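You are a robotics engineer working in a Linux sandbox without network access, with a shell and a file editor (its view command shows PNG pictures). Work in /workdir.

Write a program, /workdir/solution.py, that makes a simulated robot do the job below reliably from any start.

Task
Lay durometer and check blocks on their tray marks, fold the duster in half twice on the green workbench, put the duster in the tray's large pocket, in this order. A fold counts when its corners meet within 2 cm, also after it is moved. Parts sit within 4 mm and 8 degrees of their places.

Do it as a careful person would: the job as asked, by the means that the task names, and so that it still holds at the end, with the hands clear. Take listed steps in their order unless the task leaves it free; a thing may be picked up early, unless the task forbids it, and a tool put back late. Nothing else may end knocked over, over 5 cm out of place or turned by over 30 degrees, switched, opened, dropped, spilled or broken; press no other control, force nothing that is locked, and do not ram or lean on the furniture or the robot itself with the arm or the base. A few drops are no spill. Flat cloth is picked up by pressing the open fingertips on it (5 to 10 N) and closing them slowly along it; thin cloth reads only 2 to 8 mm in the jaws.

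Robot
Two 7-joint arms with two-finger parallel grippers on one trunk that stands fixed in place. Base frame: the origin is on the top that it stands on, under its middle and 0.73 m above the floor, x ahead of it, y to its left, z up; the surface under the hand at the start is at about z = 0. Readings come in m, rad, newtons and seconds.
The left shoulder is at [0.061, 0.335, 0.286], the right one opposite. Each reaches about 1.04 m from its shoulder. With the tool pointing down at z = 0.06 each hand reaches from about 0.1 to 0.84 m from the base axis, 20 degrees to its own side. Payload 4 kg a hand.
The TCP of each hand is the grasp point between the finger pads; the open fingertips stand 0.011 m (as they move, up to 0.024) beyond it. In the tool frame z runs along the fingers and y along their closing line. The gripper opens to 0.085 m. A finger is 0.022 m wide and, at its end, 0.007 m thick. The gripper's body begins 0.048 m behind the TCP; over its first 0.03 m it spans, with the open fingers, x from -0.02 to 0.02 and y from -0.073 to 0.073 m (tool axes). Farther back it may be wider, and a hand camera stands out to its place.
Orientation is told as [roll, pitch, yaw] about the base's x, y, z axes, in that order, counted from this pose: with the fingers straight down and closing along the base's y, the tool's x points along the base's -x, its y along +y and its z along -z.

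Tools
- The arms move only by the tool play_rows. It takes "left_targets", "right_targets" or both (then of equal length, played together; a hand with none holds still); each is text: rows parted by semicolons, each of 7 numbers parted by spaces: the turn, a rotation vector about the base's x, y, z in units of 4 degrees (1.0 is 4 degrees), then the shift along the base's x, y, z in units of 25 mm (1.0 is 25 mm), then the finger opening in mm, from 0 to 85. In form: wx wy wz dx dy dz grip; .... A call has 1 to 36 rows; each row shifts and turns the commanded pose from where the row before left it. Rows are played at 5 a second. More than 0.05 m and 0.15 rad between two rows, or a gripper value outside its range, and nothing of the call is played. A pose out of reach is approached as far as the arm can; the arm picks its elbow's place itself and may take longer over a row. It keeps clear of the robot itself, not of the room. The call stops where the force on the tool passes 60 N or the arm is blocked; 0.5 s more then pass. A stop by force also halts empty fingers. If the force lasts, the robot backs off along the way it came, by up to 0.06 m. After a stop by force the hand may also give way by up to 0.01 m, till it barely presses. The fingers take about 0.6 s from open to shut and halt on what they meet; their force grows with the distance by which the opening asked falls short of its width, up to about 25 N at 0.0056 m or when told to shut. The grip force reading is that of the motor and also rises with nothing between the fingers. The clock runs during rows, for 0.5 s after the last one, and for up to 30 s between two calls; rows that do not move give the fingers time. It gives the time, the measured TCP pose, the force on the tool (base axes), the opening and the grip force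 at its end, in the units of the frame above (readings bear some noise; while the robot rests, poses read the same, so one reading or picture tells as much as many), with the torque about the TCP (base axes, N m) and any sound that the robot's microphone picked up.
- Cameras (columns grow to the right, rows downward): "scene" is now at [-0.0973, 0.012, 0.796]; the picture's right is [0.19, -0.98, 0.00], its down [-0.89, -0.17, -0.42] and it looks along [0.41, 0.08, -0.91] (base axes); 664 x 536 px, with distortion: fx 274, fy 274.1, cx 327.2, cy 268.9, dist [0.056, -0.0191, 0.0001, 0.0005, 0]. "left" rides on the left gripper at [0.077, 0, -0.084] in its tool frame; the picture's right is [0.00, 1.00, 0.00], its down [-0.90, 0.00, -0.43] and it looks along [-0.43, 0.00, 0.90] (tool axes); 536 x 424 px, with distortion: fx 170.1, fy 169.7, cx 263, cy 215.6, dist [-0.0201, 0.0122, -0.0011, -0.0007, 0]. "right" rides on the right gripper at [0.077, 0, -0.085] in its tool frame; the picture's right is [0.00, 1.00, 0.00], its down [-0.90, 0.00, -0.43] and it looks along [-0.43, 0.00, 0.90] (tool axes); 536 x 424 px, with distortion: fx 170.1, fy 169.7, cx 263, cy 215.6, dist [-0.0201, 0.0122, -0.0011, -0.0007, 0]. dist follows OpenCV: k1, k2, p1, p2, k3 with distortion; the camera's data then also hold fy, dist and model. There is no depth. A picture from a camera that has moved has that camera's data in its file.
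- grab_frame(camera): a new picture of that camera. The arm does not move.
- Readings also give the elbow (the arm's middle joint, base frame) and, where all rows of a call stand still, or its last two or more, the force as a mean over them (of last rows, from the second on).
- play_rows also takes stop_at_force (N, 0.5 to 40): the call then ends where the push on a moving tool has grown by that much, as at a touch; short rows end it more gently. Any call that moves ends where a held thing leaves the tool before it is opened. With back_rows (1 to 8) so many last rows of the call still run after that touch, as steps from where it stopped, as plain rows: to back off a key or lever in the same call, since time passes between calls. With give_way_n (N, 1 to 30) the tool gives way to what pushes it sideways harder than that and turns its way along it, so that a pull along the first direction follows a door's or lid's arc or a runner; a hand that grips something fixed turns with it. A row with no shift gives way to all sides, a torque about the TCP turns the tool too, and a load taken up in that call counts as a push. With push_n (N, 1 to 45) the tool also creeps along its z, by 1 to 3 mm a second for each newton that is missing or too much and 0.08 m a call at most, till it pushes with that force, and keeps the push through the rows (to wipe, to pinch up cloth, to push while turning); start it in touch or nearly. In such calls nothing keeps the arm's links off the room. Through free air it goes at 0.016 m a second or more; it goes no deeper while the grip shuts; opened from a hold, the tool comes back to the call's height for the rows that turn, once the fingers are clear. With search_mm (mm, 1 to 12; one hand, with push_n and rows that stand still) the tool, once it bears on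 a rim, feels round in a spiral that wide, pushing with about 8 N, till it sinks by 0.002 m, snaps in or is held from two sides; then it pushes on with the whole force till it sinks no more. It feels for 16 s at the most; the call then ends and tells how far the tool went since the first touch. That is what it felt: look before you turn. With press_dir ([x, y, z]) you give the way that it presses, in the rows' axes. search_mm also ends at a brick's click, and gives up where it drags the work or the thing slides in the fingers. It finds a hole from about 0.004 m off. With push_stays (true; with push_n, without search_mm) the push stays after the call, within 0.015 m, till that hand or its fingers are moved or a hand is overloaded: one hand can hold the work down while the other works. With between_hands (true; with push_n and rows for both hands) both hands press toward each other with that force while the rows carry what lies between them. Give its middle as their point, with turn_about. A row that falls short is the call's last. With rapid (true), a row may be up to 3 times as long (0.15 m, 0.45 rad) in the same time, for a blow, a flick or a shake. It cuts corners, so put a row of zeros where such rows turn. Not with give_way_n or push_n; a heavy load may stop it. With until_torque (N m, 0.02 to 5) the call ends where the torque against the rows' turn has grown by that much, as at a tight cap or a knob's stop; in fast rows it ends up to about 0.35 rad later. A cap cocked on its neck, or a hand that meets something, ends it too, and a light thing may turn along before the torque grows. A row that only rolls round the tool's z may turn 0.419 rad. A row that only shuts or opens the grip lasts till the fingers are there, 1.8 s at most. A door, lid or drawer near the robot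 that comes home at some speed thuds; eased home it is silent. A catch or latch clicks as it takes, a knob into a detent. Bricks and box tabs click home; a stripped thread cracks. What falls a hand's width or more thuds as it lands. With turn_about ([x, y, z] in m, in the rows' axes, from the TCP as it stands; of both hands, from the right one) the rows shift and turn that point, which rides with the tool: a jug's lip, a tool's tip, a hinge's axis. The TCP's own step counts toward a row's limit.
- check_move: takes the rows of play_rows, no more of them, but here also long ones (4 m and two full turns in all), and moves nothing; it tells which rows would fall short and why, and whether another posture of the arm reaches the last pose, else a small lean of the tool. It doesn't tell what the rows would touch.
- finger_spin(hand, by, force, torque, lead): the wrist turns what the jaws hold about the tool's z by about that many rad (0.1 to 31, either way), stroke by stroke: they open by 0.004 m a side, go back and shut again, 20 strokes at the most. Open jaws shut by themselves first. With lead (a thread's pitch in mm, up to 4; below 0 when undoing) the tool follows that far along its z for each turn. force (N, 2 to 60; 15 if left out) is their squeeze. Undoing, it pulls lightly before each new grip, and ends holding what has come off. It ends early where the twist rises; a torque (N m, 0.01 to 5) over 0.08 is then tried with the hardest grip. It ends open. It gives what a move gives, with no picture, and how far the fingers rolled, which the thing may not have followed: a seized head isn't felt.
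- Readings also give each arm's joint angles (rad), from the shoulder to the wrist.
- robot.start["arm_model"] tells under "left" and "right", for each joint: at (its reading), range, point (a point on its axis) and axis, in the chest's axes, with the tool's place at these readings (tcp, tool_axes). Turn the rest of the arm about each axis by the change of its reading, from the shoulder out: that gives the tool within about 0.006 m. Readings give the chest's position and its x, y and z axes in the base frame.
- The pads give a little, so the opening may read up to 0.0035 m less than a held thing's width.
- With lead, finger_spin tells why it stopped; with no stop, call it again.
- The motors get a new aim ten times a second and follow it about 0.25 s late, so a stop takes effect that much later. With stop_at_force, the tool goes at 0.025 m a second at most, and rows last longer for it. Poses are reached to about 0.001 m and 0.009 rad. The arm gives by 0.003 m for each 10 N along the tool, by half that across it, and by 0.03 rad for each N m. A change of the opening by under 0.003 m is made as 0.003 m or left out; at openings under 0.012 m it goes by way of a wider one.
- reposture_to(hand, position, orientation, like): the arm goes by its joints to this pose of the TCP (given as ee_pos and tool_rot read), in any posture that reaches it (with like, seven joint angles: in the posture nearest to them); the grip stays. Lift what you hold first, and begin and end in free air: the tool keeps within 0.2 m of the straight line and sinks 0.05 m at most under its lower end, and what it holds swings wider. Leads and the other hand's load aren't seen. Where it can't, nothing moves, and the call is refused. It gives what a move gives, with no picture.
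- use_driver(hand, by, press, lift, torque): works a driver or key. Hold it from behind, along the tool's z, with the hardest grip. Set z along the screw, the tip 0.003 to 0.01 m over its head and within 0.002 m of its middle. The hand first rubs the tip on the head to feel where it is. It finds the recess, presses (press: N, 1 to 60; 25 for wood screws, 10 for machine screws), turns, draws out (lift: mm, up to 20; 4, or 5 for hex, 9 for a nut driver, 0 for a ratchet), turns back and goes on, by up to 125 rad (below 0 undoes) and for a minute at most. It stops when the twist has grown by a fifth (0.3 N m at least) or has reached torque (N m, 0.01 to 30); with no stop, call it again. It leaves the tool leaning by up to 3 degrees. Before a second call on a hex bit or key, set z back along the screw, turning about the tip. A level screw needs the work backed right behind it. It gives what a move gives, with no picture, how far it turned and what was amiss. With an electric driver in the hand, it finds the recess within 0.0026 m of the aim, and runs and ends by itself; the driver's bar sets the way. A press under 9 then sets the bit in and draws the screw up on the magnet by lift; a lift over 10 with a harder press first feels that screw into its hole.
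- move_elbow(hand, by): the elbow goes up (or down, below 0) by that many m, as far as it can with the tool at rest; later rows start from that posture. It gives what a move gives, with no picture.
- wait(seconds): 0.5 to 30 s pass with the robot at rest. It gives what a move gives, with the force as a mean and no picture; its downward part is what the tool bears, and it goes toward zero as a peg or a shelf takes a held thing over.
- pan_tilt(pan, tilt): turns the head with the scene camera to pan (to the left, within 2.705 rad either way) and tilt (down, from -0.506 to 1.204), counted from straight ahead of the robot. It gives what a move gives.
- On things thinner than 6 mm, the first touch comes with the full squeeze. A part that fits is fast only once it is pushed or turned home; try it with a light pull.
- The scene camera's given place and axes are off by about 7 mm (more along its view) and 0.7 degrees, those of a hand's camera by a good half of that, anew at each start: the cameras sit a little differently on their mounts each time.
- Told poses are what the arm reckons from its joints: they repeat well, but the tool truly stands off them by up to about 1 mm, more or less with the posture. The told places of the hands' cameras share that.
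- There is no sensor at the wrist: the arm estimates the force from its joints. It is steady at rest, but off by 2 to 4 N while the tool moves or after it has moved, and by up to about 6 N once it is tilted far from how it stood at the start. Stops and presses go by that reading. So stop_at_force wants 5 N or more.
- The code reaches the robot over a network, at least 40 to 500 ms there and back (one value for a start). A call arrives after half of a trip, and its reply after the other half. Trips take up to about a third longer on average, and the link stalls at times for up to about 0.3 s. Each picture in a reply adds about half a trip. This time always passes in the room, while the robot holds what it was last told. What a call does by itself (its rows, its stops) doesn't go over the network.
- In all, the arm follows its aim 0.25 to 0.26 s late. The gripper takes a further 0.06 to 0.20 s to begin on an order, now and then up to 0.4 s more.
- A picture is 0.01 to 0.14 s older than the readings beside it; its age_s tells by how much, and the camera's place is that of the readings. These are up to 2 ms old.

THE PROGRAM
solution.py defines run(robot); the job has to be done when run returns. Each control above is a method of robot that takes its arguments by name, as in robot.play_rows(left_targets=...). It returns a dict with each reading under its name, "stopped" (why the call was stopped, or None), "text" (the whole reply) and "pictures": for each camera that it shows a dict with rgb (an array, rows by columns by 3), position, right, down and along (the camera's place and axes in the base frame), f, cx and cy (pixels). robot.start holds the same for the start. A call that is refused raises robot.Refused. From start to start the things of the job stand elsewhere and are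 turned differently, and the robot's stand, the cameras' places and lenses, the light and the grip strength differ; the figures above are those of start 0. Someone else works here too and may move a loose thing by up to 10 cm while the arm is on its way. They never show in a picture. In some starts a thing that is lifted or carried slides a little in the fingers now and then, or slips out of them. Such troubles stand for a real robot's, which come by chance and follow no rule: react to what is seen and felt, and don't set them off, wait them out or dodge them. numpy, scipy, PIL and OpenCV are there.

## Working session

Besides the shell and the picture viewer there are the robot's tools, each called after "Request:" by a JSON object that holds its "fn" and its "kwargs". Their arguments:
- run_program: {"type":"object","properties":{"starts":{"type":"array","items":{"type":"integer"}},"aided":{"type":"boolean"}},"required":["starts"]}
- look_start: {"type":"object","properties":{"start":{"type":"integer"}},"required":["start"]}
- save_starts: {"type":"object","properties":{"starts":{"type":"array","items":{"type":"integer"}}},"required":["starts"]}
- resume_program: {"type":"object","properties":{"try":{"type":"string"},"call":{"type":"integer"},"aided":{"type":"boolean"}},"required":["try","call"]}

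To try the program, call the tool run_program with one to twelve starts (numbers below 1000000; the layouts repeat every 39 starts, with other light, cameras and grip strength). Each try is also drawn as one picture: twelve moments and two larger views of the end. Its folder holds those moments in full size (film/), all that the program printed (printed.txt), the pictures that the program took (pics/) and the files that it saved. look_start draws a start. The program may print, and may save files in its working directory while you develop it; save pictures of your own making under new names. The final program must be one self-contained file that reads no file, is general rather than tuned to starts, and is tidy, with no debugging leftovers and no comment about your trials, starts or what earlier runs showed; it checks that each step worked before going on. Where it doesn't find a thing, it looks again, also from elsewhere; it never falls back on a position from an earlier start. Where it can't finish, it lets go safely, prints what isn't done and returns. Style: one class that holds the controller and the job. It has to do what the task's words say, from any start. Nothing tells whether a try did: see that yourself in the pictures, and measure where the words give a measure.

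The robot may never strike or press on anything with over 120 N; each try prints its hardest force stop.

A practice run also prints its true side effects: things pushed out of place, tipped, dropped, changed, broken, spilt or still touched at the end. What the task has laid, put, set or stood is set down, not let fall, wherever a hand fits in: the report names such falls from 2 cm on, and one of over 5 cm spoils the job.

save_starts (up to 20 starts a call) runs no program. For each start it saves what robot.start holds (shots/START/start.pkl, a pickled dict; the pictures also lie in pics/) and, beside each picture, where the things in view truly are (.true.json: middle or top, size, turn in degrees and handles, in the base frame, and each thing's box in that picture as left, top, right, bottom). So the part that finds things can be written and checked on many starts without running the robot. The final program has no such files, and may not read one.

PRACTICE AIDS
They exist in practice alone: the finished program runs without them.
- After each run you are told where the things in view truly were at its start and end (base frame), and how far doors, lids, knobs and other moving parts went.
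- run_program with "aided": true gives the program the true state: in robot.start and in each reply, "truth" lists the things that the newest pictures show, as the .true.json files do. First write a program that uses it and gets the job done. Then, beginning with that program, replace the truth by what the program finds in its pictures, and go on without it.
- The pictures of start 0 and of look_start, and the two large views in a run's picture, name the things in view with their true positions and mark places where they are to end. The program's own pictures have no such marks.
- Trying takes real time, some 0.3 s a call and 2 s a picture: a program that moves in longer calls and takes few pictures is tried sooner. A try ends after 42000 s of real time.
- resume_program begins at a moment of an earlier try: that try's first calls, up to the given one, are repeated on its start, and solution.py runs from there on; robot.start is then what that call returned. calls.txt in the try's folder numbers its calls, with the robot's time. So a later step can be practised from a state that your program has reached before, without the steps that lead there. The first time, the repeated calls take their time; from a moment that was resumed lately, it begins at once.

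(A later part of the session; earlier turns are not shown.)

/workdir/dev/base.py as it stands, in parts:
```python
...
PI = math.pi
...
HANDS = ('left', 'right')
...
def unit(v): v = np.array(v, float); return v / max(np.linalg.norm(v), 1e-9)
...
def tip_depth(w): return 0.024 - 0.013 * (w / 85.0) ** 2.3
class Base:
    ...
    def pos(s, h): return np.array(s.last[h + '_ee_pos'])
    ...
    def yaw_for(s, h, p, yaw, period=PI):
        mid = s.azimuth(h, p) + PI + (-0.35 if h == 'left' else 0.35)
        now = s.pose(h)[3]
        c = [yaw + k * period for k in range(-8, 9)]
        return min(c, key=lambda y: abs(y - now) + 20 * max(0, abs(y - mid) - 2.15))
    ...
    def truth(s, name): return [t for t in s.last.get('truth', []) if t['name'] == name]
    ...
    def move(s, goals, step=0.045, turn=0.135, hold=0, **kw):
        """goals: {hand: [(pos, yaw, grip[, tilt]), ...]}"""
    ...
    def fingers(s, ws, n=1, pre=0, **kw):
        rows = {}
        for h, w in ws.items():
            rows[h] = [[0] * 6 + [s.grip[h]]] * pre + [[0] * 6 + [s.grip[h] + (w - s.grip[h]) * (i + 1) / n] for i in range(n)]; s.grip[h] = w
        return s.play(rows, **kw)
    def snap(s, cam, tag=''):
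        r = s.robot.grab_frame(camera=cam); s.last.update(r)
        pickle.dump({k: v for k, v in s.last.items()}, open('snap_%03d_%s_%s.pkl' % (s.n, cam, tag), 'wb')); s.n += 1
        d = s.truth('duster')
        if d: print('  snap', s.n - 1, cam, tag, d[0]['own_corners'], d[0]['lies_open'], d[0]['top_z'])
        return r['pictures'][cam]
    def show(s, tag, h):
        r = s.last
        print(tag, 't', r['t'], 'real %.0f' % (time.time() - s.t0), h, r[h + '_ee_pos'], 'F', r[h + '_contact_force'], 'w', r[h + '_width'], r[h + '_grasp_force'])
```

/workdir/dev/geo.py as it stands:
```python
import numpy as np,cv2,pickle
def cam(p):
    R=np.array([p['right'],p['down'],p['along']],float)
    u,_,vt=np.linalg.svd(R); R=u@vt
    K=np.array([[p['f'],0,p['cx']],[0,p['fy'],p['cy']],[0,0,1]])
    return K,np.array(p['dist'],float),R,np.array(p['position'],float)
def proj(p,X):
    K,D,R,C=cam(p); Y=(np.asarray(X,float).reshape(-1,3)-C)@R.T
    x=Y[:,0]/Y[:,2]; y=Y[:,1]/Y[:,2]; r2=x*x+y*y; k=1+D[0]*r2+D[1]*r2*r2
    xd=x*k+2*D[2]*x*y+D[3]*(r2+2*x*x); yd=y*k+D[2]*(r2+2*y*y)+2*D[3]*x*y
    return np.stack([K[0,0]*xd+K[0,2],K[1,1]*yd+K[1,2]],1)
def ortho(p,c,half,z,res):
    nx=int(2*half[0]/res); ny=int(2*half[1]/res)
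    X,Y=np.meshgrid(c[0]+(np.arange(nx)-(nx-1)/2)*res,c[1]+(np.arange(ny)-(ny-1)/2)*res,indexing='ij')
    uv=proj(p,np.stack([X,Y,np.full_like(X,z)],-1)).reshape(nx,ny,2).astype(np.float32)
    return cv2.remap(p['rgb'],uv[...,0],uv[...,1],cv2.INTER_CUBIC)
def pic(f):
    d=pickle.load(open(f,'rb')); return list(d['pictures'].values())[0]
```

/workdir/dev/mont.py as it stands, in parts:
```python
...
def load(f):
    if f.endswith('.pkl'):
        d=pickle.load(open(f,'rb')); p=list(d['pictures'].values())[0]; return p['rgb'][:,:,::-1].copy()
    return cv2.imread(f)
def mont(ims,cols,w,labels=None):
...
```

View /workdir/v/a.png

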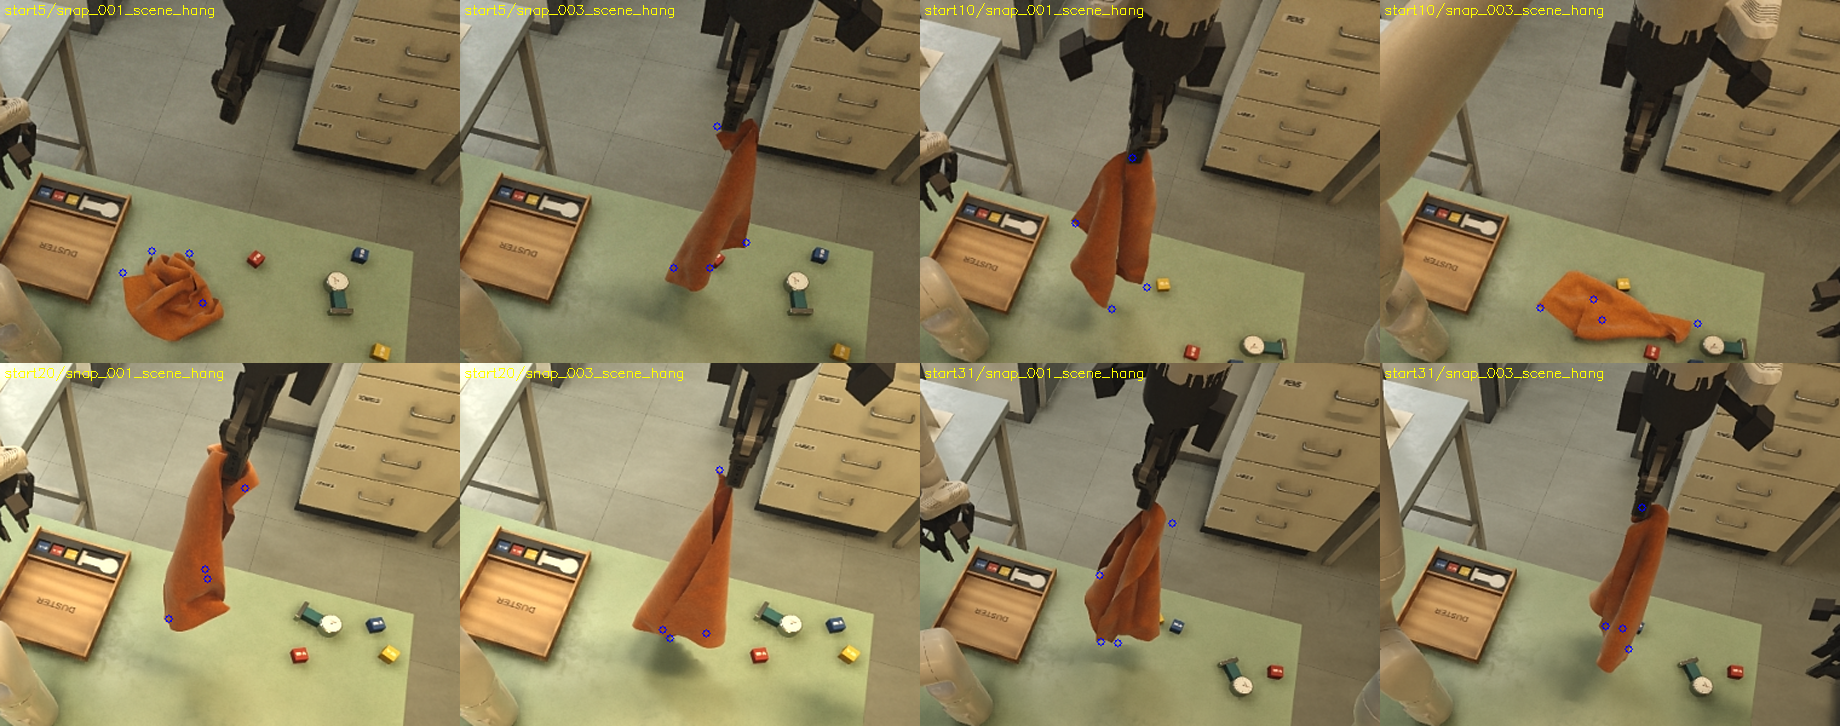

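```bash
cd /workdir/runs; cat > ../dev/view.py <<'EOF'
import sys,glob; sys.path.insert(0,'/workdir/dev')
from geo import *; from mont import *
cols,w=int(sys.argv[1]),int(sys.argv[2])
ims=[];lab=[]
for f in sys.argv[3:]:
    d=pickle.load(open(f,'rb')); p=pic(f)
    im=p['rgb'][:,:,::-1].copy()
    for du in [t for t in d.get('truth',[]) if t['name']=='duster']:
        for k,q in enumerate(proj(p,du['own_corners'])):
            if np.abs(q).max()<2000: cv2.circle(im,tuple(np.round(q).astype(int)),3,(255,0,0),1)
    im=im[:380,120:580] if im.shape[1]>600 else im[:330]
    ims.append(im); lab.append(f.split('start',1)[1][:-4].replace('snap_',''))
cv2.imwrite('/workdir/v/a.png',mont(ims,cols,w,lab))
EOF
python3 ../dev/view.py 3 536 005_start{10,20,31}/snap*2_left_laid* 005_start{5,20,31}/snap*4_right_laid*; cat 005_start31/calls.txt
```

```text
1 0.2 s grab_frame
2 4.5 s play_rows
3 11.9 s play_rows
4 15.6 s play_rows
5 16.0 s grab_frame
6 22.0 s play_rows
7 26.2 s play_rows
8 26.6 s grab_frame
9 30.6 s play_rows
10 33.5 s play_rows
11 35.7 s play_rows
12 39.5 s play_rows
13 39.9 s grab_frame
14 45.7 s play_rows
15 49.3 s play_rows
16 49.6 s grab_frame
```

View /workdir/v/a.png

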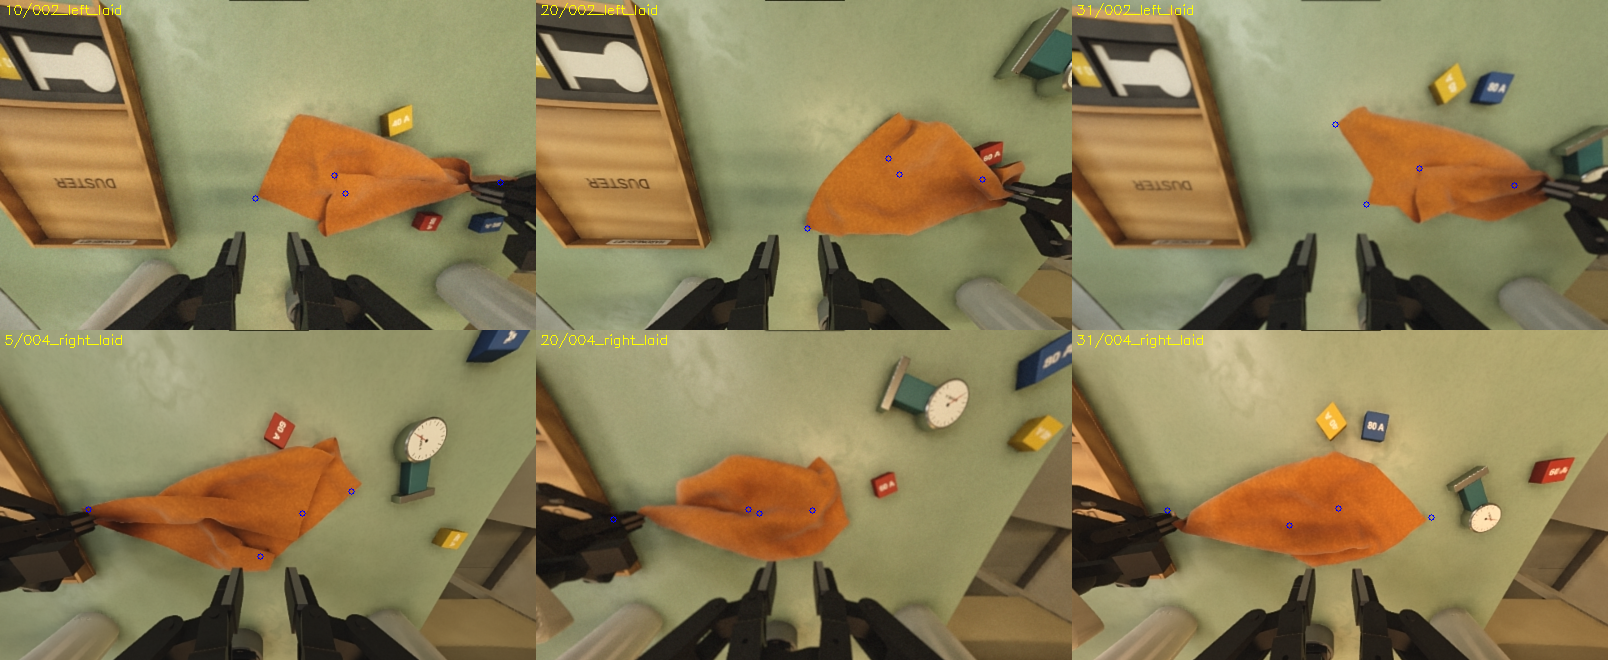

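```bash
cd /workdir; cat > dev/cl.py <<'EOF'
def pinch(b, spec, w=45, above=0.09, push=7, n=4):
    """spec: {hand: (p, closing angle)}"""
    g = {}
    for h, (p, ang) in spec.items():
        y = b.yaw_for(h, p, ang - PI / 2)
        g[h] = [([p[0], p[1], above], y, w), ([p[0], p[1], tip_depth(w) + 0.006], y, w)]
    b.move(g, step=[0.045, 0.03])
    b.fingers({h: 0 for h in spec}, n, pre=2, push_n=push)
    for h in spec: b.show('  pinch', h)
def corners(b, tag='', cam='scene'):
    b.snap(cam, tag); d = b.truth('duster')
    if not d: b.snap('left', tag); d = b.truth('duster')
    if not d: b.snap('right', tag); d = b.truth('duster')
    return np.array(d[0]['own_corners']), np.array(d[0]['centre'])
def ang(u): return math.atan2(u[1], u[0])
def P(p, z): return np.array([p[0], p[1], z])
def held(b, h): return b.last[h + '_width'] > 0.0007
def release(b, hs, w=35, up=0.08, d=(0, 0)):
    b.move({h: [(None, None, w), (None, None, w), (None, None, w), (b.pos(h) + [d[0], d[1], up], None, w)] for h in hs}, step=0.03)
def arc(b, ends, u, R, extra=0.02, z1=0.035):
    """ends: {hand: xy of touch-down}; hand sweeps along u"""
    g = {h: [(P(np.array(e) + u * (R * math.sin(t) + extra * t / 1.57), z1 + (R - z1 + 0.015) * math.cos(t)), None, None) for t in np.linspace(0.13, PI / 2, 12)] for h, e in ends.items()}
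    b.move(g, step=0.049)
EOF
cat > dev/e3.py <<'EOF'
def run(robot):
    b = Base(robot); b.last['truth'] = robot.start['truth']
    xc, yc = b.truth('green workbench')[0]['top'][:2]
    du = b.truth('duster')[0]
    key = {405: 0, 397: 1, 305: 2, 378: 3, 365: 4, 393: 5, 364: 6, 311: 7}[round(du['centre'][0] * 1000)]
    w, inset, along = [(45, 0.022, 0), (60, 0.028, 0), (45, 0.015, 1), (60, 0.02, 1)][key % 4]
    print('params', key, w, inset, along)
    yw = yc - 0.09
    C, m = np.array(du['own_corners']), np.array(du['centre'])
    idx = {'left': 2, 'right': 3}; todo = list(HANDS)
    for att in range(3):
        spec = {}
        for h in todo:
            u = unit((m - C[idx[h]])[:2]); spec[h] = (C[idx[h]][:2] + (inset + 0.007 * att) * u, ang(u) + (0 if along else PI / 2))
        for h in todo: pinch(b, {h: spec[h]}, w)
        b.move({h: (b.pos(h) + [0, 0, 0.04], None, None) for h in todo})
        todo = [h for h in HANDS if not held(b, h)]; print('missed', todo)
        if not todo: break
        C, m = corners(b, 'miss')
    if todo: return
    X = xc + 0.29
    b.move({'left': ([X - 0.1, yw + 0.11, 0.38], b.yaw_for('left', [X, yw], PI), None), 'right': ([X - 0.1, yw - 0.11, 0.38], b.yaw_for('right', [X, yw], PI), None)}, hold=2)
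    for h in HANDS: b.show('up', h)
    C, m = corners(b, 'up')
    b.move({'left': ([X - 0.1, yw + 0.135, 0.38], None, None), 'right': ([X - 0.1, yw - 0.135, 0.38], None, None)}, step=0.01, hold=2)
    for h in HANDS: b.show('wide', h)
    b.move({'left': ([X, yw + 0.135, 0.34], None, None), 'right': ([X, yw - 0.135, 0.34], None, None)}, step=0.03, hold=2)
    C, m = corners(b, 'wide')
    arc(b, {'left': (X, yw + 0.135), 'right': (X, yw - 0.135)}, np.array([-1, 0]), 0.29)
    release(b, HANDS, up=0.15)
    C, m = corners(b, 'laid')
    print('sides', [np.linalg.norm(C[i] - C[i - 1]).round(3) for i in range(4)])
    u = unit((C[0] + C[1] - C[2] - C[3])[:2]); v = unit((C[2] - C[3])[:2])
    w, a, c, d = [(45, 0.012, 0.014, 0), (45, 0.025, 0.014, 0), (45, 0.016, 0.016, 1), (60, 0.02, 0.02, 2)][(key + key // 4) % 4]
    print('fold params', w, a, c, d)
    s = {'left': -1, 'right': 1}
    spec = {h: (C[idx[h]][:2] + a * u + s[h] * c * v, ang([u, u - s[h] * v, u + s[h] * v][d])) for h in HANDS}
    try: pinch(b, spec, w, above=0.06)
    except robot.Refused as e:
        print('refused', e)
        for h in HANDS: b.grip[h] = w; pinch(b, {h: spec[h]}, w, above=0.04)
    C2, m = corners(b, 'pinched', 'left')
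    goal = {'left': C[1][:2] - a * u - c * v, 'right': C[0][:2] - a * u + c * v}
    b.move({h: [(P(spec[h][0] + (goal[h] - spec[h][0]) * (1 - math.cos(t)) / 2, 0.03 + 0.11 * math.sin(t) + 0.004 * t), None, None) for t in np.linspace(0.26, PI, 12)] for h in HANDS})
    for h in HANDS: b.show('folded', h)
    C2, m = corners(b, 'folded', 'left')
    release(b, HANDS, up=0.15)
    C2, m = corners(b, 'released', 'left'); b.snap('scene', 'released')
    print('gaps', (C2[2] - C2[1]).round(3), (C2[3] - C2[0]).round(3))
EOF
cat dev/base.py dev/cl.py dev/e3.py > solution.py
```

```text
(no output)
```

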